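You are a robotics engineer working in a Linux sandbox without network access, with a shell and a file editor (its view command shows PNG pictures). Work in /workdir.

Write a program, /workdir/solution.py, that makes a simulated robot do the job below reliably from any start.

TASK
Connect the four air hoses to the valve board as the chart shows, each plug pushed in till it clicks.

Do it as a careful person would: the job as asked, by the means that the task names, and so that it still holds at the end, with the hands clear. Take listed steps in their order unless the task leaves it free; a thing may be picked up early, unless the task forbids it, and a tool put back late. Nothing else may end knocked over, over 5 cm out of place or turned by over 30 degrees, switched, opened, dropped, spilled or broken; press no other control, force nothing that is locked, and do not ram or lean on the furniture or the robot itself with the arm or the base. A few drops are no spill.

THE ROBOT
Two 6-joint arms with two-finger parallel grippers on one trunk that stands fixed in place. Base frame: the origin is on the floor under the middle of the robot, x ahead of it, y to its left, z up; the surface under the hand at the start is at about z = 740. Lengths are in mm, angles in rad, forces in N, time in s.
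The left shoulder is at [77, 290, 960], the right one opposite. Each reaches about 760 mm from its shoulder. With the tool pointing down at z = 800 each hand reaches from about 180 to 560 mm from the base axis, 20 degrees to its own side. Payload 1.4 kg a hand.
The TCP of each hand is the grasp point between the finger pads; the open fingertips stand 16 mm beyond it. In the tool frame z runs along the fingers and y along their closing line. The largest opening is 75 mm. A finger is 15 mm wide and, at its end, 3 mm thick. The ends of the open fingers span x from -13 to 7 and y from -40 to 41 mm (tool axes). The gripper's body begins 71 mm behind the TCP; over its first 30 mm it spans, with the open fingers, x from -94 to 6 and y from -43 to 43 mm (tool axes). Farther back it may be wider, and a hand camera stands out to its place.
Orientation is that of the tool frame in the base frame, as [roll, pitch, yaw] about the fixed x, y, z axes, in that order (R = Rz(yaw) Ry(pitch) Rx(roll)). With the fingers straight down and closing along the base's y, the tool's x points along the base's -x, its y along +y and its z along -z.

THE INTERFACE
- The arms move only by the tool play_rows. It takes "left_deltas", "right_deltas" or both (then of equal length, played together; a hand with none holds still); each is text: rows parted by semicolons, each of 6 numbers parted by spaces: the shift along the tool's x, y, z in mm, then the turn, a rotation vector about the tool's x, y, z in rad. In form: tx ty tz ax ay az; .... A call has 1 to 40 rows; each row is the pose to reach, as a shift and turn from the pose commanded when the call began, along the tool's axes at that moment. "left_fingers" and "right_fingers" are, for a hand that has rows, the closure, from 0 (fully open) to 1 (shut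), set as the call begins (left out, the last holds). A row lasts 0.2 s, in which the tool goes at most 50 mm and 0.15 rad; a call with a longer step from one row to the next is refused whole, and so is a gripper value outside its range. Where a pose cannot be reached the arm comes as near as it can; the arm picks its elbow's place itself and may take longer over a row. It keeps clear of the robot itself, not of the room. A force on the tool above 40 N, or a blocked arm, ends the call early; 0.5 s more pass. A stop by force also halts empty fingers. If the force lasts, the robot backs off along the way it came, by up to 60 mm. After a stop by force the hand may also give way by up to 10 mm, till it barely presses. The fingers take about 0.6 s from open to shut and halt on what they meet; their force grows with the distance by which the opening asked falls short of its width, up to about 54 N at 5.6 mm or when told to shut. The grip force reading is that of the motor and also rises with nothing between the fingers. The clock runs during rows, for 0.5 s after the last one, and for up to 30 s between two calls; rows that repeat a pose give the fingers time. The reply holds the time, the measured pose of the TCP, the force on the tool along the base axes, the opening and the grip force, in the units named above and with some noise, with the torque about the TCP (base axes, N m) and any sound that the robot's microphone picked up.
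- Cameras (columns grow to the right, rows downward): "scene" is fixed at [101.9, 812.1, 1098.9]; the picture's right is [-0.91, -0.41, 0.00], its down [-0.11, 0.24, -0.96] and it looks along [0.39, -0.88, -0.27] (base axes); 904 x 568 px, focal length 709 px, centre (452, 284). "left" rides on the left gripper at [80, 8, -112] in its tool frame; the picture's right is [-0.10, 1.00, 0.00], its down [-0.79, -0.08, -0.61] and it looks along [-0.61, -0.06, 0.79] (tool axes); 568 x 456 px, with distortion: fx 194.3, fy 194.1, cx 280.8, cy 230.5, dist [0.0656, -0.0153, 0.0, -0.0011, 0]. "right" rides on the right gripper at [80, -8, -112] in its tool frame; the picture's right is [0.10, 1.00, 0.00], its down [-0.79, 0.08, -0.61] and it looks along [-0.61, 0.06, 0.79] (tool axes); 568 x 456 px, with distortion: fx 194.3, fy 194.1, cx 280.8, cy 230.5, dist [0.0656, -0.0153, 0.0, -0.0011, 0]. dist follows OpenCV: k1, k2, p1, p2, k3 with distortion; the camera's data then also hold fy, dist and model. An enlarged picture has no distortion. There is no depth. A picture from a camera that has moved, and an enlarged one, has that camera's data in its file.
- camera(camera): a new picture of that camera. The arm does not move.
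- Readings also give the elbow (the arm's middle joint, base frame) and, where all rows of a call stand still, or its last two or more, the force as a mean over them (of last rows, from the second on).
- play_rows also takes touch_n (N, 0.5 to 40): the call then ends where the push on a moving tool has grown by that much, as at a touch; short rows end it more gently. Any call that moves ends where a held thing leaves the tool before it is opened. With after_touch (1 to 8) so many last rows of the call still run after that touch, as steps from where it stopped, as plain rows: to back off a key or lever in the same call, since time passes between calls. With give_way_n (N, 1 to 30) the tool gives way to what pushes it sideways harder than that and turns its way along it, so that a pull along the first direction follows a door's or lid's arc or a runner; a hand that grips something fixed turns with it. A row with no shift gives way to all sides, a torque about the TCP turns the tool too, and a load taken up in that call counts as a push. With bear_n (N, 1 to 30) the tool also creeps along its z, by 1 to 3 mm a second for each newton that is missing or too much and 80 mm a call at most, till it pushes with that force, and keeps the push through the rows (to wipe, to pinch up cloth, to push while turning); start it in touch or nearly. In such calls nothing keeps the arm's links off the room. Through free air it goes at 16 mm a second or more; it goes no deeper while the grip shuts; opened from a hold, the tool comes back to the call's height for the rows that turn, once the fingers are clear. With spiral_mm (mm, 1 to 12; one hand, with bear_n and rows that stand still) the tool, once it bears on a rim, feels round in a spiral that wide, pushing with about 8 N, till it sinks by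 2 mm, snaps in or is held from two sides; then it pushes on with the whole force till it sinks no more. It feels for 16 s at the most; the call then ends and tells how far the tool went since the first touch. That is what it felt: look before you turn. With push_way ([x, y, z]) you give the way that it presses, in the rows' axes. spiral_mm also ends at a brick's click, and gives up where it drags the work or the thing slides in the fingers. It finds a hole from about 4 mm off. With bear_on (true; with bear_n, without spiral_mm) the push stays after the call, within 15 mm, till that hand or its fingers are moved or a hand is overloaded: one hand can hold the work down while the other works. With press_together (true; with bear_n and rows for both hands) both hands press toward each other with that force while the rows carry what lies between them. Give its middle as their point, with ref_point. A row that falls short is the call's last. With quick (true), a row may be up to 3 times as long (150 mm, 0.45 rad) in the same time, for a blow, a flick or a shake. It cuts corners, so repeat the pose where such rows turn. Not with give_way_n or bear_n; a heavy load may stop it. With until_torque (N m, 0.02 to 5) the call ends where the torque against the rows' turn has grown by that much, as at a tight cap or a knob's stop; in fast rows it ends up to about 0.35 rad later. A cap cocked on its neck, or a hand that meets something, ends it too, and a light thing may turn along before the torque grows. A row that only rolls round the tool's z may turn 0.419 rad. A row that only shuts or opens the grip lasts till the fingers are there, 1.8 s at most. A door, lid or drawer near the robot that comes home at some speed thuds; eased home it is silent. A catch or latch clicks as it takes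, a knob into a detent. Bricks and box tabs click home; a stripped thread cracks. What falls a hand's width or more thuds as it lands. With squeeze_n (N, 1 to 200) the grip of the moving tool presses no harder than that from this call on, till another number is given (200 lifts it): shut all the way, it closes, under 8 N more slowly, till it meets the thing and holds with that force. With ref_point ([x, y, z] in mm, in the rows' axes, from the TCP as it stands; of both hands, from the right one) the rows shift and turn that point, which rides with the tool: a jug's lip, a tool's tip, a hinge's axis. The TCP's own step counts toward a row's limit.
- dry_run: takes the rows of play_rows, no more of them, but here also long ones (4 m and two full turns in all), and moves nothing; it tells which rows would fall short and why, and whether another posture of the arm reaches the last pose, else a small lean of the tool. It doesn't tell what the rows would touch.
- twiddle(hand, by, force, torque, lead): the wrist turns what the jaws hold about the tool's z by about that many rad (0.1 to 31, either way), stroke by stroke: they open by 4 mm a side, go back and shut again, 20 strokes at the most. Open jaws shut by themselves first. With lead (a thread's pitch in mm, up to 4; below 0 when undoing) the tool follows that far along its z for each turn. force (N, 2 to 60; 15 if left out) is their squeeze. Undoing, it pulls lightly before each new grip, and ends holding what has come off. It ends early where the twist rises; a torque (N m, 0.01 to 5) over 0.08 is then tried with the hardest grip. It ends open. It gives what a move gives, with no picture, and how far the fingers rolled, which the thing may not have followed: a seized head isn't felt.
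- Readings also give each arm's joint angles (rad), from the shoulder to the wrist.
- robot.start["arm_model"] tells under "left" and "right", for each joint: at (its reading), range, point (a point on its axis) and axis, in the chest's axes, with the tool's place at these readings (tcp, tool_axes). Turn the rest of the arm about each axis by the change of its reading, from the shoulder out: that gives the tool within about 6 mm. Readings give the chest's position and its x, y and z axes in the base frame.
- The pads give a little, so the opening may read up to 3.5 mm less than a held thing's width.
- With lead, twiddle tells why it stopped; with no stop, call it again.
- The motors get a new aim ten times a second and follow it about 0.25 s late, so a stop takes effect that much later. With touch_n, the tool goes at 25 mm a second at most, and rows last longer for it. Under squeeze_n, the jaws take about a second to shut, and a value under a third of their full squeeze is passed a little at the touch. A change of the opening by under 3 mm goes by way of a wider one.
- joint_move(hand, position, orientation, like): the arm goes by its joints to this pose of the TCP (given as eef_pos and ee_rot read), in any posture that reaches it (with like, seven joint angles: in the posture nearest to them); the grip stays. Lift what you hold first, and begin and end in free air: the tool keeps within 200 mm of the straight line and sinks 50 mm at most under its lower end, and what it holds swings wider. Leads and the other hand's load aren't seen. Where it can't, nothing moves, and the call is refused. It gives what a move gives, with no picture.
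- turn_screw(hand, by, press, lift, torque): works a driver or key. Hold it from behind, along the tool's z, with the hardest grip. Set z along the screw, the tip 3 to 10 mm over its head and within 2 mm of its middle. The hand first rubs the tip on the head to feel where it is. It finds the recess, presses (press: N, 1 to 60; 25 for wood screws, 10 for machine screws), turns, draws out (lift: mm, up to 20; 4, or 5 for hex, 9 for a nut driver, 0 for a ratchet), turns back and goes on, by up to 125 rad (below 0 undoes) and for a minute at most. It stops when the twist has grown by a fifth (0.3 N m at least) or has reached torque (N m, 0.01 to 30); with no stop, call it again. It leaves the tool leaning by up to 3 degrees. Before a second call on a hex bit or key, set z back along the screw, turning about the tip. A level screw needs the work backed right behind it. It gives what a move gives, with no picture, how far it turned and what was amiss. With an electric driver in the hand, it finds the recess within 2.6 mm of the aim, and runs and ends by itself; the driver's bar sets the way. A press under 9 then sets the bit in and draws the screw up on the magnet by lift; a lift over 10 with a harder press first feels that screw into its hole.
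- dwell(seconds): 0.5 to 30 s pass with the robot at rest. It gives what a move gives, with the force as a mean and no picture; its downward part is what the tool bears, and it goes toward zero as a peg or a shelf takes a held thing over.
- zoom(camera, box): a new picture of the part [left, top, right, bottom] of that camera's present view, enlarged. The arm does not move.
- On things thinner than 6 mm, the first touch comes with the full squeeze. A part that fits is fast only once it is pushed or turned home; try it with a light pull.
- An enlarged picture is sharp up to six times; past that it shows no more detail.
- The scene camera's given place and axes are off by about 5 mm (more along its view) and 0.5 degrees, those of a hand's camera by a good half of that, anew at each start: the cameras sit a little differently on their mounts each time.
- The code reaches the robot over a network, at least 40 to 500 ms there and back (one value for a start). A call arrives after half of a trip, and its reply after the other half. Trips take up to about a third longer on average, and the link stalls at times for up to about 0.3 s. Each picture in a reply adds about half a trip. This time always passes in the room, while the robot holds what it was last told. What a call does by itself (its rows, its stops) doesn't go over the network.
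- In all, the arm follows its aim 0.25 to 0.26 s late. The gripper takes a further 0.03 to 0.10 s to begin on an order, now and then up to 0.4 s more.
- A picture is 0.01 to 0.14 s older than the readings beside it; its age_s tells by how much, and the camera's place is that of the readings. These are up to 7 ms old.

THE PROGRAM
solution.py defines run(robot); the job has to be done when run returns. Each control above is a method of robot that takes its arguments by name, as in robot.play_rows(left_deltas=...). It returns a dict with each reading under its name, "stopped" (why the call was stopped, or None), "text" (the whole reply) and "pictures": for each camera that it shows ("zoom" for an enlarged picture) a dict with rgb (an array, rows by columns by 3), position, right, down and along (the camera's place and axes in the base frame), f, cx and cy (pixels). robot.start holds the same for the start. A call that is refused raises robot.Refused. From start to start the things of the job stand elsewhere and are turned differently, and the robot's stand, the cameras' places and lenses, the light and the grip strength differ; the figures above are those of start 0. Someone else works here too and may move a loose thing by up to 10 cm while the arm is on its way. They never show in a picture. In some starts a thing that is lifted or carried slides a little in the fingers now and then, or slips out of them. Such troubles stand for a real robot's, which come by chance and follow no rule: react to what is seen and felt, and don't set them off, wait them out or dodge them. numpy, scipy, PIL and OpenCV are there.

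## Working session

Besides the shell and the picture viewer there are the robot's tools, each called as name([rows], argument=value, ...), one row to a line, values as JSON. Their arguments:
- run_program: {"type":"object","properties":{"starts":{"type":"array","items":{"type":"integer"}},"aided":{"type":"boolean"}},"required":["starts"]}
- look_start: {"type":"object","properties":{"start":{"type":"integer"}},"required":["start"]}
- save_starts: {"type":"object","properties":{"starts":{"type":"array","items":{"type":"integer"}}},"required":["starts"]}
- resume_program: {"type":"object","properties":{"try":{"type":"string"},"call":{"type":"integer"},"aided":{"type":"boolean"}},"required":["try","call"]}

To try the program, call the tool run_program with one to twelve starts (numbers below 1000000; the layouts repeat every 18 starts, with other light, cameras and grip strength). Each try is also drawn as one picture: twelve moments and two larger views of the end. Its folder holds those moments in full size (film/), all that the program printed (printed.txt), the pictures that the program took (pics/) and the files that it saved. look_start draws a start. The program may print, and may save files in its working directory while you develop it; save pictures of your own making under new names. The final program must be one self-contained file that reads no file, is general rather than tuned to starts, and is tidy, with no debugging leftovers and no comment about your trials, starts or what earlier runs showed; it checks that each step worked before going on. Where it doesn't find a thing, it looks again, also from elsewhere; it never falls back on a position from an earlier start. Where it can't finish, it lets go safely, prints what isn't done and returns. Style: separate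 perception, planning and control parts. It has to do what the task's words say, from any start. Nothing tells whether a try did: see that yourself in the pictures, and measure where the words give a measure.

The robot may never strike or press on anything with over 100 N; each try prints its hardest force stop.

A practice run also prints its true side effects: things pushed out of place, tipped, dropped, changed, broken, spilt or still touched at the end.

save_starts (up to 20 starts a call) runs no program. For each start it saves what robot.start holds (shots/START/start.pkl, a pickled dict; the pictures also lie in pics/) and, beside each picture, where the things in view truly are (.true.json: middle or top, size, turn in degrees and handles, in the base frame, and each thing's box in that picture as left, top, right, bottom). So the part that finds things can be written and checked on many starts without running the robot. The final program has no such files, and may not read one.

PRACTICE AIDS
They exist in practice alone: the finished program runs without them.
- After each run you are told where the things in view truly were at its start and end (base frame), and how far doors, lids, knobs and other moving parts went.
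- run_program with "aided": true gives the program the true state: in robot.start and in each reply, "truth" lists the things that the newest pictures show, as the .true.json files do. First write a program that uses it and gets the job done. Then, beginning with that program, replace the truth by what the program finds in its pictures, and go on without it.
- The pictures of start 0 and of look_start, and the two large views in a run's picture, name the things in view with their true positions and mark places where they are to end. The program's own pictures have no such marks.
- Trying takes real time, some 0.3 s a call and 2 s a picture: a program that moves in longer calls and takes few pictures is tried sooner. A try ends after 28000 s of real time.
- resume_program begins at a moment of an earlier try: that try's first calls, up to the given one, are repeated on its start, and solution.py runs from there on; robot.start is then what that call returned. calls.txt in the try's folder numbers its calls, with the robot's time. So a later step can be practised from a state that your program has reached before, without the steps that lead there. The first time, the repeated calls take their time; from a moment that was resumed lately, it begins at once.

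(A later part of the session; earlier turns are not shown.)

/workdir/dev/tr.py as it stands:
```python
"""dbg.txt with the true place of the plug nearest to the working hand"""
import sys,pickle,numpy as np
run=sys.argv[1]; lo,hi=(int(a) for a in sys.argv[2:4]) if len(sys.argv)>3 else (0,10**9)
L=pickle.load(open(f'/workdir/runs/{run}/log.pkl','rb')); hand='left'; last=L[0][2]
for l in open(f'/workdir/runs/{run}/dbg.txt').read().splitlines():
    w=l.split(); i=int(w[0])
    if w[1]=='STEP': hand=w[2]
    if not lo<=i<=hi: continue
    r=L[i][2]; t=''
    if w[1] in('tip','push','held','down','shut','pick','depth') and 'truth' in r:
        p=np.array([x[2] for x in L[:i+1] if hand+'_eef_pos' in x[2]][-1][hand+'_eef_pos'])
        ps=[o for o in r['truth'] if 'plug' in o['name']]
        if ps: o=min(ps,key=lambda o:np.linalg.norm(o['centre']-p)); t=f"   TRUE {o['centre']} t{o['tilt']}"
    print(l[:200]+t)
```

run_program(starts=[1,2,4,5], aided=true)

```text
start 1: the program ran to its end; ended at 648 s after 350 calls; force stops 0; side effects: none; picture: runs/018_start1/film.png
truly, at the start (base frame, mm): blue air hose middle [386.0, -68.0, 743.0]; blue hose plug middle [394.0, 112.0, 747.0], turned 79.0 degrees; blue hose plug middle [379.0, -249.0, 747.0], turned 77.0 degrees; red air hose middle [299.0, -78.0, 743.0]; red hose plug middle [285.0, 102.0, 747.0], turned 96.0 degrees; red hose plug middle [314.0, -257.0, 747.0], turned 78.0 degrees; yellow air hose middle [312.0, 35.0, 743.0]; yellow hose plug middle [289.0, 214.0, 747.0], turned 88.0 degrees; yellow hose plug middle [335.0, -144.0, 747.0], turned 86.0 degrees; green air hose middle [429.0, -13.0, 743.0]; green hose plug middle [428.0, 167.0, 747.0], turned 76.0 degrees; green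 hose plug middle [430.0, -194.0, 747.0], turned 88.0 degrees; blue handle middle [311.0, -345.0, 757.0], turned 84.0 degrees; yellow handle middle [347.0, -345.0, 757.0], turned 84.0 degrees; black handle middle [383.0, -345.0, 757.0], turned 84.0 degrees; handle board middle [383.0, -345.0, 745.0], turned -90.0 degrees
truly, at the end (base frame, mm): blue air hose middle [398.0, 67.0, 765.0]; blue hose plug middle [466.0, 144.0, 786.0], turned -62.0 degrees; blue hose plug middle [464.0, 74.0, 786.0], turned 90.0 degrees; red air hose middle [397.0, 137.0, 764.0]; red hose plug middle [466.0, 25.0, 786.0], turned 53.0 degrees; red hose plug middle [466.0, 196.0, 786.0], turned -93.0 degrees; yellow air hose middle [403.0, -78.0, 777.0]; yellow hose plug middle [466.0, -25.0, 786.0], turned 77.0 degrees; yellow hose plug middle [466.0, -196.0, 786.0], turned 87.0 degrees; green air hose middle [400.0, -61.0, 793.0]; green hose plug middle [465.0, -75.0, 786.0], turned -82.0 degrees; green hose plug middle [466.0, -144.0, 786.0], turned 102.0 degrees; blue handle middle [311.0, -345.0, 757.0], turned 84.0 degrees; yellow handle middle [347.0, -345.0, 757.0], turned 84.0 degrees; black handle middle [383.0, -345.0, 757.0], turned 84.0 degrees; handle board middle [383.0, -345.0, 745.0], turned -90.0 degrees
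truly, parts that move: air supply valve turns from 0 (shut) to 90 (open) degrees: 90 at the start, 90 to 90 on the way, 90 at the end
Chart: C1 red, C2 blue, 1A blue, 1B red, 2A yellow, 2B green, L1 green, L2 yellow
The green hose has clicked into L1.
The green hose has clicked into 2B.
The blue hose has clicked into C2.
The yellow hose has clicked into 2A.
The red hose has clicked into 1B.
The red hose has clicked into C1.
Setback: the fingers missed the blue plug.
The yellow hose has clicked into L2.
Setback: the blue plug slipped out.
The blue hose has clicked into 1A.
All four hoses are connected.

start 2: the program ran to its end; ended at 540 s after 301 calls; force stops 1, the hardest at 40 N; side effects: none; picture: runs/018_start2/film.png
truly, at the start (base frame, mm): blue air hose middle [397.0, -76.0, 744.0]; blue hose plug middle [456.0, 93.0, 747.0], turned -114.0 degrees; blue hose plug middle [375.0, -252.0, 747.0], turned 27.0 degrees; red air hose middle [313.0, -41.0, 743.0]; red hose plug middle [304.0, 139.0, 747.0], turned 95.0 degrees; red hose plug middle [322.0, -221.0, 747.0], turned 76.0 degrees; yellow air hose middle [364.0, 0.0, 743.0]; yellow hose plug middle [373.0, 180.0, 747.0], turned 52.0 degrees; yellow hose plug middle [360.0, -180.0, 747.0], turned 61.0 degrees; green air hose middle [430.0, -35.0, 743.0]; green hose plug middle [418.0, 145.0, 747.0], turned 65.0 degrees; green hose plug middle [442.0, -215.0, 747.0], turned 91.0 degrees; probe stem middle [311.0, -553.0, 766.0], turned 90.0 degrees; probe stem middle [347.0, -555.0, 766.0], turned 90.0 degrees; blue handle middle [311.0, -345.0, 757.0], turned 84.0 degrees; probe stem middle [383.0, -557.0, 766.0], turned 90.0 degrees
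truly, at the end (base frame, mm): blue air hose middle [395.0, 65.0, 777.0]; blue hose plug middle [466.0, 144.0, 786.0], turned 93.0 degrees; blue hose plug middle [466.0, 75.0, 786.0], turned 91.0 degrees; red air hose middle [394.0, 82.0, 776.0]; red hose plug middle [467.0, 196.0, 786.0], turned 46.0 degrees; red hose plug middle [466.0, 25.0, 786.0], turned 96.0 degrees; yellow air hose middle [382.0, -88.0, 775.0]; yellow hose plug middle [466.0, -25.0, 786.0], turned 101.0 degrees; yellow hose plug middle [466.0, -196.0, 786.0], turned -119.0 degrees; green air hose middle [392.0, -69.0, 768.0]; green hose plug middle [466.0, -75.0, 786.0], turned 92.0 degrees; green hose plug middle [466.0, -144.0, 786.0], turned 91.0 degrees; blue handle middle [311.0, -345.0, 757.0], turned 84.0 degrees; yellow handle middle [347.0, -345.0, 757.0], turned 84.0 degrees; black handle middle [383.0, -345.0, 757.0], turned 84.0 degrees; handle board middle [383.0, -345.0, 745.0], turned -90.0 degrees
truly, parts that move: air supply valve turns from 0 (shut) to 90 (open) degrees: 90 at the start, 90 to 90 on the way, 90 at the end
Chart: C1 red, C2 blue, 1A blue, 1B red, 2A yellow, 2B green, L1 green, L2 yellow
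The green hose has clicked into L1.
The blue hose has clicked into C2.
The yellow hose has clicked into 2A.
The red hose has clicked into 1B.
The red hose has clicked into C1.
The yellow hose has clicked into L2.
The blue hose has clicked into 1A.
Setback: the fingers missed the green plug.
The green hose has clicked into 2B.
All four hoses are connected.

start 4: the program ran to its end; ended at 576 s after 281 calls; force stops 0; side effects: none; picture: runs/018_start4/film.png
truly, at the start (base frame, mm): blue air hose middle [374.0, 80.0, 743.0]; blue hose plug middle [371.0, 261.0, 747.0], turned 82.0 degrees; blue hose plug middle [377.0, -100.0, 747.0], turned 80.0 degrees; red air hose middle [358.0, -72.0, 743.0]; red hose plug middle [311.0, 102.0, 747.0], turned 107.0 degrees; red hose plug middle [405.0, -246.0, 747.0], turned 93.0 degrees; yellow air hose middle [320.0, 59.0, 743.0]; yellow hose plug middle [309.0, 239.0, 747.0], turned 77.0 degrees; yellow hose plug middle [329.0, -122.0, 747.0], turned 77.0 degrees; green air hose middle [416.0, 6.0, 743.0]; green hose plug middle [420.0, 186.0, 747.0], turned 74.0 degrees; green hose plug middle [412.0, -174.0, 747.0], turned 87.0 degrees; blue handle middle [311.0, -345.0, 757.0], turned 84.0 degrees; yellow handle middle [347.0, -345.0, 757.0], turned 84.0 degrees; black handle middle [383.0, -345.0, 757.0], turned 84.0 degrees; handle board middle [383.0, -345.0, 745.0], turned -90.0 degrees
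truly, at the end (base frame, mm): blue air hose middle [370.0, 105.0, 767.0]; blue hose plug middle [466.0, 144.0, 786.0], turned -70.0 degrees; blue hose plug middle [466.0, 75.0, 786.0], turned -90.0 degrees; red air hose middle [399.0, 85.0, 764.0]; red hose plug middle [466.0, 25.0, 786.0], turned -97.0 degrees; red hose plug middle [466.0, 196.0, 786.0], turned 121.0 degrees; yellow air hose middle [395.0, -81.0, 765.0]; yellow hose plug middle [466.0, -25.0, 786.0], turned 95.0 degrees; yellow hose plug middle [466.0, -196.0, 786.0], turned 86.0 degrees; green air hose middle [424.0, -107.0, 763.0]; green hose plug middle [466.0, -75.0, 786.0], turned 112.0 degrees; green hose plug middle [466.0, -144.0, 786.0], turned -90.0 degrees; blue handle middle [311.0, -345.0, 757.0], turned 83.0 degrees; yellow handle middle [347.0, -345.0, 757.0], turned 83.0 degrees; black handle middle [383.0, -345.0, 757.0], turned 84.0 degrees; handle board middle [383.0, -346.0, 745.0], turned -90.0 degrees
truly, parts that move: air supply valve turns from 0 (shut) to 90 (open) degrees: 90 at the start, 90 to 90 on the way, 90 at the end
Chart: C1 red, C2 blue, 1A blue, 1B red, 2A yellow, 2B green, L1 green, L2 yellow
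The green hose has clicked into 2B.
The blue hose has clicked into C2.
The red hose has clicked into C1.
The green hose has clicked into L1.
The blue hose has clicked into 1A.
The yellow hose has clicked into 2A.
The yellow hose has clicked into L2.
The red hose has clicked into 1B.
All four hoses are connected.

start 5: the program crashed; ended at 793 s after 451 calls; force stops 0; side effects: none; picture: runs/018_start5/film.png
truly, at the start (base frame, mm): blue air hose middle [389.0, 16.0, 744.0]; blue hose plug middle [392.0, 196.0, 747.0], turned -75.0 degrees; blue hose plug middle [387.0, -165.0, 747.0], turned 74.0 degrees; red air hose middle [295.0, -52.0, 743.0]; red hose plug middle [295.0, 128.0, 747.0], turned 92.0 degrees; red hose plug middle [295.0, -233.0, 747.0], turned 73.0 degrees; yellow air hose middle [388.0, 91.0, 743.0]; yellow hose plug middle [430.0, 267.0, 747.0], turned 85.0 degrees; yellow hose plug middle [349.0, -86.0, 747.0], turned 72.0 degrees; green air hose middle [428.0, -54.0, 743.0]; green hose plug middle [443.0, 125.0, 747.0], turned 72.0 degrees; green hose plug middle [430.0, -234.0, 747.0], turned 98.0 degrees; blue handle middle [311.0, -345.0, 757.0], turned 84.0 degrees; yellow handle middle [347.0, -345.0, 757.0], turned 84.0 degrees; black handle middle [383.0, -345.0, 757.0], turned 84.0 degrees; handle board middle [383.0, -345.0, 745.0], turned -90.0 degrees
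truly, at the end (base frame, mm): blue air hose middle [360.0, -21.0, 765.0]; blue hose plug middle [228.0, -83.0, 730.0], turned -5.0 degrees; blue hose plug middle [466.0, 75.0, 786.0], turned 91.0 degrees; red air hose middle [377.0, 106.0, 772.0]; red hose plug middle [467.0, 196.0, 786.0], turned -85.0 degrees; red hose plug middle [466.0, 25.0, 786.0], turned -15.0 degrees; yellow air hose middle [388.0, -99.0, 773.0]; yellow hose plug middle [466.0, -196.0, 786.0], turned 88.0 degrees; yellow hose plug middle [466.0, -25.0, 786.0], turned 80.0 degrees; green air hose middle [384.0, -85.0, 763.0]; green hose plug middle [466.0, -75.0, 786.0], turned 88.0 degrees; green hose plug middle [466.0, -144.0, 786.0], turned -89.0 degrees; blue handle middle [311.0, -345.0, 757.0], turned 84.0 degrees; yellow handle middle [347.0, -345.0, 757.0], turned 84.0 degrees; black handle middle [383.0, -345.0, 757.0], turned 84.0 degrees; handle board middle [383.0, -345.0, 745.0], turned -90.0 degrees
truly, parts that move: air supply valve turns from 0 (shut) to 90 (open) degrees: 90 at the start, 90 to 90 on the way, 90 at the end; pressure knob turns from 0 (shut) to 180 (open) degrees: 90 at the start, 90 to 90 on the way, 90 at the end
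down to the plug.
Setback: the fingers don't get down to the plug.
Setback: the way to the plug is barred.
Traceback (most recent call last):
  File "solution.py", line 1450, in take_step
    held = self.pick(step, table)
  File "solution.py", line 1329, in pick
    require(arm.move(above(26), step=20.0, gap=grip.gap + 6), "the way to the plug is barred")
    ~~~~~~~^^^^^^^^^^^^^^^^^^^^^^^^^^^^^^^^^^^^^^^^^^^^^^^^^^^^^^^^^^^^^^^^^^^^^^^^^^^^^^^^^^^
  File "solution.py", line 1222, in require
    raise Setback(trouble)
<run_path>.Setback: the way to the plug is barred

During handling of the above exception, another exception occurred:

Traceback (most recent call last):
  File "solution.py", line 1540, in run
    _run(REC); REC.camera(camera='scene')
    ~~~~^^^^^
  File "solution.py", line 1486, in run
    job.connect_all()
    ~~~~~~~~~~~~~~~^^
  File "solution.py", line 1473, in connect_all
    self.take_step(step, table)
    ~~~~~~~~~~~~~~^^^^^^^^^^^^^
  File "solution.py", line 1460, in take_step
    self.set_aside(step.arm)
    ~~~~~~~~~~~~~~^^^^^^^^^^
  File "solution.py", line 1445, in set_aside
    self.let_go(arm)
    ~~~~~~~~~~~^^^^^
  File "solution.py", line 1411, in let_go
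    arm.play([arm.posture()])
    ~~~~~~~~^^^^^^^^^^^^^^^^^
  File "solution.py", line 1115, in play
    self.take_aim()
    ~~~~~~~~~~~~~^^
  File "solution.py", line 1107, in take_aim
    self.link.call("joint_move", hand=self.hand, position=pose.p.tolist(),
    ~~~~~~~~~~~~~~^^^^^^^^^^^^^^^^^^^^^^^^^^^^^^^^^^^^^^^^^^^^^^^^^^^^^^^^
  File "solution.py", line 1054, in call
    reply = getattr(self.robot, control)(**arguments)
  File "solution.py", line 1498, in call
    try: r = getattr(s.robot, name)(**kw)
             ~~~~~~~~~~~~~~~~~~~~~~^^^^^^
Refused: it found no way there; nothing moved
```

```bash
cd /workdir/dev; python3 tr.py 018_start1 | cut -c1-220
```

```text
44 >> Chart: C1 red, C2 blue, 1A blue, 1B red, 2A yellow, 2B green, L1 green, L2 yellow
50 PLUGS r(-191,92,94;2.6) r(-163,-246,-86;1.6) y(-142,-133,-82;1.9) y(-185,203,97;0.9) g(-47,-182,-88;1.6) g(-49,156,90;0.9) b(-83,101,88;1.8) b(-97,-237,-93;1.7) cpu 6 real 52
50 STEP right green [ -47. -182.    7.] port L1 place None grip [36.  0.  8.] cost 2.3
55   pick [ -43.  -186.3    5.8] [ 1.2 -0.5] h -90 q 0.87 grip [36.  0.  8.] cost 0.3   TRUE [430.0, -194.0, 747.0] t90
57   down [ 0.3  2.3 -0.1] [ 0.1 -0.2  0.1] F [-0.3, 0.5, 4.8] gap 29.4 0.1   TRUE [430.0, -194.0, 747.0] t90
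58   shut [ 1.2  2.3 -0.1] [-0.1 -0.6  0.3] F [0.1, 0.4, 5.7] gap 15.6 50.1   TRUE [433.0, -194.0, 748.0] t91
63   held [-1.3  0.5 14. ] change [ 1.   0.5 -0.8] [-1.9 -2.9 -0.2] q 0.74   TRUE [440.0, -143.0, 790.0] t91
63   mouth [   0.  -145.4   45.1] [ 0.  -1.4  0.1] 13.584113929135246
64     tip [-3.9  0.1  3.3] F [-4.4, -1.2, 0.3]   TRUE [446.0, -144.0, 790.0] t88
65     tip [ 7.4 -0.1  0.3] F [-3.8, -0.6, 2.4]   TRUE [457.0, -144.0, 787.0] t88
66     tip [11.1  0.2  1. ] F [-3.8, -2.5, -1.5]   TRUE [461.0, -144.0, 786.0] t89
67   TEXT heard: snap
67     push 24.0 [16.8 -1.6  1.7] [ 0.9 -1.3 -0.6] F [-3.3, -0.5, -4.2]   TRUE [466.0, -144.0, 786.0] t89
70 >> The green hose has clicked into L1.
77 PLUGS r(-191,92,94;2.6) r(-163,-246,-86;1.7) y(-143,-133,-83;1.7) y(-186,203,97;1.4) g(-55,126,65;1.3) b(-83,101,86;2.6) b(-97,-237,-93;1.7) cpu 10 real 94
77 STEP left green [-55. 126.   7.] port 2B place None grip [36.  0. -8.] cost 3.4
82   pick [-51.7 129.8   6.6] [ 0.8 -0.6] h 65 q 0.91 grip [36.  0.  0.] cost 0.0   TRUE [426.0, 136.0, 747.0] t90
84   down [-1.6 -0.4  0.6] [ 0.1  0.1 -0.3] F [-0.8, 0.1, 3.6] gap 26.4 0.1   TRUE [426.0, 136.0, 747.0] t90
85   shut [-1.1 -0.4  0.5] [ 0.2 -0.1 -0.2] F [-3.8, 1.6, 5.6] gap 15.6 50.2   TRUE [425.0, 137.0, 747.0] t90
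90   held [ 1.5 -0.9 12.7] change [-0.8 -0.9 -0.8] [-2.3 -1.5  0.6] q 0.74   TRUE [439.0, -76.0, 789.0] t90
90   mouth [  0.  -73.1  45.5] [0.  1.9 0.5] 11.47486610032772
92     tip [-5.1 -0.4  2.8] F [-3.9, 6.9, 0.0]   TRUE [448.0, -72.0, 790.0] t88
93     tip [ 6.6 -0.  -0.2] F [-2.5, -0.2, 3.5]   TRUE [457.0, -75.0, 787.0] t88
94     tip [11.8  0.   0.8] F [-6.1, 4.8, -2.7]   TRUE [461.0, -75.0, 786.0] t89
95   TEXT heard: snap
95     push 24.0 [16.7  1.7  1.3] [-1.3 -0.9  0.7] F [-3.7, 3.6, -3.0]   TRUE [466.0, -75.0, 786.0] t89
98 >> The green hose has clicked into 2B.
105 PLUGS r(-191,93,94;2.6) r(-163,-246,-85;1.6) y(-186,203,97;1.8) y(-143,-133,-83;1.5) b(-83,101,87;2.6) b(-97,-237,-93;1.7) cpu 13 real 140
105 STEP left blue [-83. 101.   7.] port C2 place None grip [ 36.   8. -16.] cost 4.5
110   pick [-81.  101.6   8.1] [-2.4  0.2] h 87 q 0.91 grip [ 36.   0. -16.] cost 0.9   TRUE [394.0, 112.0, 747.0] t90
112   down [-1.4  0.  -0.6] [ 0.1  0.  -0.2] F [-0.6, 0.2, 4.8] gap 32.7 0.0   TRUE [394.0, 112.0, 747.0] t90
113   shut [-0.9 -0.3 -0.7] [ 0.3 -0.1 -0.3] F [0.8, 0.0, 4.9] gap 15.6 49.8   TRUE [397.0, 112.0, 747.0] t89
118   held [-0.2 -0.7 13. ] change [ 1.  -0.7 -1.2] [-1.2  0.8  0.3] q 0.76   TRUE [442.0, 142.0, 787.0] t89
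118   mouth [  0.  145.9  45.5] [0.  1.9 0.5] 13.860012928549423
119     tip [-3.8 -0.6  2.4] F [-3.6, -0.5, 1.1]   TRUE [449.0, 144.0, 789.0] t90
120     tip [ 4.7 -0.3  0.4] F [-4.0, 0.2, 3.0]   TRUE [457.0, 144.0, 786.0] t90
121     tip [9.2 0.  0.8] F [-5.9, -0.7, -0.3]   TRUE [461.0, 144.0, 786.0] t91
122   TEXT heard: snap
122     push 24.0 [14.2  1.5  1.3] [-0.8 -1.1  0.6] F [-3.7, 2.0, -4.1]   TRUE [466.0, 144.0, 786.0] t91
125 >> The blue hose has clicked into C2.
132 PLUGS r(-191,92,94;2.6) r(-163,-246,-86;1.7) y(-186,203,97;2.4) y(-142,-133,-81;1.5) b(-122,-130,-81;1.7) cpu 16 real 181
132 STEP right yellow [-186.  203.    7.] port 2A place None grip [36.  0.  0.] cost 4.9
137   pick [-187.9  205.7    6.2] [ 0.3 -0.5] h 98 q 0.89 grip [36.  0.  0.] cost 0.0   TRUE [289.0, 214.0, 747.0] t90
139   down [-0.1 -1.1 -0.1] [-0.3 -0.1 -0.1] F [1.2, -0.9, 6.2] gap 26.7 0.0   TRUE [289.0, 214.0, 747.0] t90
140   shut [-1.5 -0.7 -0.2] [0.  0.5 0.2] F [-0.5, -2.9, 6.6] gap 15.6 49.9   TRUE [286.0, 214.0, 747.0] t90
145   held [-0.2  0.4 13.1] change [ 1.1  0.4 -0.9] [ 0.9 -1.8  0.5] q 0.76   TRUE [440.0, -23.0, 790.0] t90
145   mouth [  0.  -26.6  45.4] [ 0.  -1.6  0.4] 12.884877127962419
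146     tip [-3.3 -0.6  3.8] F [-4.7, -3.3, 1.1]   TRUE [447.0, -26.0, 791.0] t88
147     tip [ 7.  -0.3 -0.3] F [-4.2, 0.0, 2.4]   TRUE [457.0, -25.0, 786.0] t89
148     tip [11.5 -0.5  1.1] F [-3.8, -2.4, -4.2]   TRUE [461.0, -25.0, 786.0] t89
149   TEXT heard: snap
149     push 24.0 [16.6 -1.9  1.3] [ 1.5 -1.2 -0.7] F [-3.9, -3.5, -3.3]   TRUE [466.0, -25.0, 786.0] t90
152 >> The yellow hose has clicked into 2A.
159 PLUGS r(-191,93,94;2.6) r(-163,-246,-86;1.6) y(-143,-128,-72;1.6) b(-121,-129,-83;1.7) cpu 18 real 228
159 STEP right red [-191.   93.    7.] port 1B place None grip [36.  0.  0.] cost 6.4
164   pick [-192.2   94.8    5.7] [ 1.6 -1.2] h 95 q 0.70 grip [36.  0.  0.] cost 0.0   TRUE [285.0, 102.0, 747.0] t90
166   down [-2.2 -0.9  0.2] [-0.6  0.4  0.1] F [-1.3, -3.1, 8.4] gap 26.4 0.1   TRUE [285.0, 102.0, 747.0] t90
167   shut [-1.3  0.5  0.2] [-0.1  0.2  0.2] F [-0.2, -2.3, 7.6] gap 15.6 50.2   TRUE [282.0, 103.0, 747.0] t90
172   held [ 1.8  0.5 11.1] change [-0.6  0.5 -0.1] [-0.2 -1.   0.7] q 0.72   TRUE [438.0, 25.0, 788.0] t90
172   mouth [ 0.  23.6 45.3] [ 0.  -1.4  0.3] 10.617713948961914
173     tip [-4.1 -1.1  3.2] F [-4.1, -4.1, 0.3]   TRUE [447.0, 24.0, 790.0] t89
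174     tip [ 6.4 -0.6 -0.2] F [-3.5, -0.6, 3.7]   TRUE [457.0, 25.0, 786.0] t89
175     tip [10.3 -0.5  1.1] F [-3.3, -1.8, -0.5]   TRUE [461.0, 25.0, 786.0] t90
176   TEXT heard: snap
176     push 24.0 [16.2 -2.3  1.3] [ 1.1 -0.9 -0.9] F [-6.1, -4.5, -2.0]   TRUE [466.0, 25.0, 786.0] t90
179 >> The red hose has clicked into 1B.
186 PLUGS r(-162,-239,-92;1.7) y(-144,-130,-66;1.0) b(-122,-130,-82;1.7) cpu 20 real 275
186 STEP left red [-162. -239.    7.] port C1 place None grip [36.  0.  0.] cost 5.4
191   pick [-164.3 -244.7    5.1] [-0.6 -0.9] h -91 q 0.65 grip [36.  0.  0.] cost 0.0   TRUE [314.0, -251.0, 747.0] t90
193   down [1.9 2.1 2.1] [ 0.2 -0.1  0.1] F [-2.1, 6.2, 4.7] gap 26.4 0.3   TRUE [314.0, -251.0, 747.0] t90
194   shut [1.7 0.9 2.1] [-0.2  0.2  0. ] F [-2.0, 2.3, 3.8] gap 15.6 50.4   TRUE [312.0, -251.0, 748.0] t91
199   held [ 5.1 -0.9 11.8] change [-4.3 -0.9 -0.6] [10.2 -5.4  0.4] q 0.83   TRUE [437.0, 193.0, 788.0] t95
199   mouth [  0.  197.7  45.8] [0.  1.7 0.8] 5.5434778392979895
200     tip [-3.9  0.3  3.2] F [-4.4, 0.7, 0.9]   TRUE [449.0, 196.0, 790.0] t90
201     tip [ 5.  -0.5  0.1] F [-2.8, 0.8, 3.4]   TRUE [457.0, 196.0, 786.0] t90
202     tip [ 9.2 -0.2  0.5] F [-5.7, 0.4, -0.6]   TRUE [461.0, 196.0, 786.0] t90
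203   TEXT heard: snap
203     push 24.0 [14.   1.8  1.6] [-0.6 -1.5  0.3] F [-4.4, -0.9, -4.4]   TRUE [466.0, 196.0, 786.0] t91
206 >> The red hose has clicked into C1.
213 PLUGS y(-145,-129,-64;1.5) b(-121,-130,-83;1.7) cpu 22 real 321
213 STEP left blue [-121. -130.    7.] port 1A place None grip [36.  0.  0.] cost 13.6
218   pick [-122.1 -134.3    5.5] [ 0.6 -1.3] h -81 q 0.70 grip [36.  0.  0.] cost 9.4   TRUE [357.0, -141.0, 747.0] t90
220   down [ 8.2 -8.2 11. ] [-2.6 -1.6  0.2] F [-1.8, 2.6, 5.5] gap 26.7 0.2   TRUE [357.0, -141.0, 747.0] t90
221   shut [ 5.1 -6.1  1.4] [-2.2 -0.6  0.1] F [0.1, 0.2, 4.5] gap 0.0 38.6   TRUE [370.0, -138.0, 747.0] t90
221 >> Setback: the fingers missed the blue plug.
231 PLUGS y(-150,-139,-64;0.8) b(-96,-124,-70;1.6) cpu 23 real 352
231 STEP right yellow [-150. -139.    7.] port L2 place None grip [36.  0.  8.] cost 5.6
236   pick [-145.8 -142.6    5.6] [-0.1 -1.4] h -64 q 0.54 grip [36.  0.  8.] cost 0.2   TRUE [331.0, -149.0, 747.0] t90
238   down [-1.2  1.7  0.1] [0.2 0.1 0.2] F [-0.8, 0.5, 7.4] gap 28.5 0.1   TRUE [331.0, -149.0, 747.0] t90
239   shut [ 0.3  2.  -0.1] [ 0.3 -0.4  0.3] F [-0.2, 1.6, 5.5] gap 15.3 50.0   TRUE [334.0, -148.0, 748.0] t91
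244   held [ 0.6  0.8 11.4] change [-1.5  0.8  0.1] [-5.5 -0.3  2.2] q 0.50   TRUE [441.0, -196.0, 790.0] t91
244   mouth [   0.  -196.7   45.6] [ 0.  -0.7  0.6] 12.007733098542746
245     tip [-4.6 -1.2  1.8] F [-5.1, -0.8, 0.4]   TRUE [448.0, -197.0, 789.0] t90
246     tip [ 4.9  0.7 -0.1] F [-2.4, 1.2, 1.9]   TRUE [457.0, -196.0, 786.0] t90
247     tip [9.  0.6 0.3] F [-4.8, -0.6, -2.1]   TRUE [461.0, -196.0, 786.0] t91
248   TEXT heard: snap
248     push 24.0 [13.9  0.4  1.2] [ 0.6 -1.  -0.3] F [-4.7, -0.7, -2.0]   TRUE [466.0, -196.0, 786.0] t91
251 >> The yellow hose has clicked into L2.
258 PLUGS b(-96,-124,-67;1.4) cpu 24 real 418
258 STEP right blue [ -96. -124.    7.] port 1A place None grip [36.  0.  0.] cost 8.2
263   pick [ -92.  -126.7    6. ] [-1.2 -0.9] h -68 q 0.91 grip [36.  0.  0.] cost 1.3   TRUE [384.0, -134.0, 747.0] t90
265   down [-0.5  1.4 -0.3] [ 0.2 -0.3  0.4] F [-2.0, -0.8, 5.7] gap 25.8 0.0   TRUE [384.0, -134.0, 747.0] t90
266   shut [-0.2  1.3 -0.2] [ 0.  -0.5  0.3] F [-0.2, -0.5, 4.7] gap 15.6 50.0   TRUE [385.0, -133.0, 747.0] t90
271   held [ 1.4  0.4 11.4] change [-1.9  0.4 -0.5] [ 1.1 -0.8  0.2] q 0.61   TRUE [429.0, 22.0, 775.0] t87
271   mouth None [0. 0. 0.] 11.311767734183372
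275     tip [-22.9 -46.  -10. ] F [-7.1, -12.5, 0.5]   TRUE [429.0, 26.0, 777.0] t84
276     tip [-16.  -47.5 -14.9] F [-5.7, -3.6, 7.4]   TRUE [434.0, 27.0, 773.0] t84
277     tip [-12.7 -54.1 -18.5] F [-5.7, 3.3, 6.4]   TRUE [435.0, 22.0, 768.0] t86
280   held [ 3.   0.6 12.8] change [-0.5  0.2 -2. ] [-2.  13.1  1.1] q 0.70   TRUE [432.0, 29.0, 773.0] t86
280   mouth None [0. 0. 0.] 11.486662981123535
281   TEXT stopped in row 18 (right hand): the arm was blocked; the commanded pose is now the measured one
281 >> Setback: the blue plug slipped out.
293 PLUGS b(-66,13,12;1.5) cpu 26 real 556
293 STEP left blue [-66.  13.   7.] port 1A place None grip [36.  0.  8.] cost 6.7
298   pick [-65.4  13.8   8.4] [13.7  1.8] h 9 q 0.74 grip [36.  8. -8.] cost 2.3   TRUE [419.0, 16.0, 749.0] t86
303   down [ 6.7  0.6 -0.8] [ 0.3 -0.5  0.8] F [-1.8, -0.7, 3.4] gap 28.8 0.0   TRUE [419.0, 16.0, 749.0] t86
304   shut [ 7.5 -0.3 -0.9] [-0.  -0.7  0.7] F [-2.0, -0.1, 3.1] gap 13.8 49.9   TRUE [422.0, 11.0, 749.0] t86
309   held [ 4.  -1.  13.8] change [ 6.2 -0.7 -2.6] [-20.3  -9.9  -1.9] q 0.80   TRUE [452.0, 68.0, 793.0] t99
309   mouth [ 0.  77.1 45.6] [0.  2.1 0.6] 4.128510078107332
311     tip [-1.1 -2.3  3.2] F [3.3, -3.8, -2.0]   TRUE [449.0, 73.0, 790.0] t89
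312     tip [ 4.3 -5.2  1.2] F [-5.7, 0.0, 3.0]   TRUE [454.0, 70.0, 789.0] t87
313     tip [ 4.2 -5.4  1.6] F [-9.1, 3.1, -0.5]   TRUE [454.0, 70.0, 789.0] t87
316   held [ 4.5 -0.9 12.9] change [-0.8 -0.1  0.5] [-0.3  1.   0.6] q 0.78   TRUE [447.0, 71.0, 794.0] t89
316   mouth [ 0.  77.  45.6] [0.  2.  0.6] 4.060762088023788
320     tip [-0.3 -0.1  2.1] F [3.5, -3.4, -1.6]   TRUE [451.0, 75.0, 788.0] t90
321     tip [8.6 0.2 1.2] F [-3.2, 0.7, -6.8]   TRUE [458.0, 75.0, 786.0] t90
322     tip [10.8  0.1  0.1] F [-6.7, 2.2, -4.6]   TRUE [461.0, 75.0, 786.0] t90
323     push 24.0 [12.3  2.4  0.4] [-0.2 -0.4  1.2] F [-8.3, 1.8, -3.8]   TRUE [463.0, 75.0, 786.0] t90
324   TEXT stopped in row 8 (left hand): the arm was blocked (hand on something outside); the commanded pose is now the measured one
324     push 28.0 [12.7  2.3  0.7] [-0.3 -0.5  1.3] F [-1.8, -1.1, 2.2]   TRUE [463.0, 75.0, 786.0] t90
328   held [ 4.8 -0.9 12.5] change [-0.5 -0.1  0.3] [-0.2  0.3  0.1] q 0.76   TRUE [440.0, 71.0, 790.0] t90
328   mouth [ 0.  76.9 45.5] [0.  1.9 0.5] 3.7078586597143692
329     tip [-5.1 -2.1  3.7] F [-5.1, 1.5, 0.2]   TRUE [447.0, 73.0, 791.0] t90
330     tip [ 2.8 -2.  -0.7] F [-4.6, -0.6, 3.3]   TRUE [454.0, 73.0, 786.0] t90
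331     tip [ 2.7 -2.5 -0.3] F [-8.1, 3.7, 0.1]   TRUE [454.0, 73.0, 786.0] t89
334   held [ 4.8 -0.9 12.6] change [ 0.1  0.  -0.1] [ 0.   0.1 -0. ] q 0.78   TRUE [442.0, 74.0, 790.0] t90
334   mouth [ 0.  77.3 45.6] [0.  2.3 0.6] 3.9800981845418235
336     tip [-3.6  1.2  0.2] F [2.7, -3.5, -1.5]   TRUE [448.0, 76.0, 786.0] t89
337     tip [ 7.4 -0.3  1. ] F [-2.9, 0.0, -7.3]   TRUE [458.0, 75.0, 786.0] t90
338     tip [10.  -0.2 -0.1] F [-7.0, 1.5, -2.7]   TRUE [461.0, 75.0, 786.0] t91
339     push 24.0 [12.3  2.   0.3] [-0.8 -0.8  0.8] F [-9.1, 2.9, -2.6]   TRUE [463.0, 75.0, 786.0] t90
340   TEXT stopped in row 9 (left hand): the arm was blocked (hand on something outside); the commanded pose is now the measured one
340     push 28.0 [14.   2.5  1.5] [-0.9 -1.   1.2] F [-1.7, -2.5, 2.7]   TRUE [463.0, 75.0, 786.0] t90
343   TEXT heard: snap
343     push 24.0 [13.2  2.   1.4] [ 0.6 -1.1  0.8] F [-7.4, 2.3, -2.7]   TRUE [464.0, 75.0, 787.0] t88
346 >> The blue hose has clicked into 1A.
349 >> All four hoses are connected.
```

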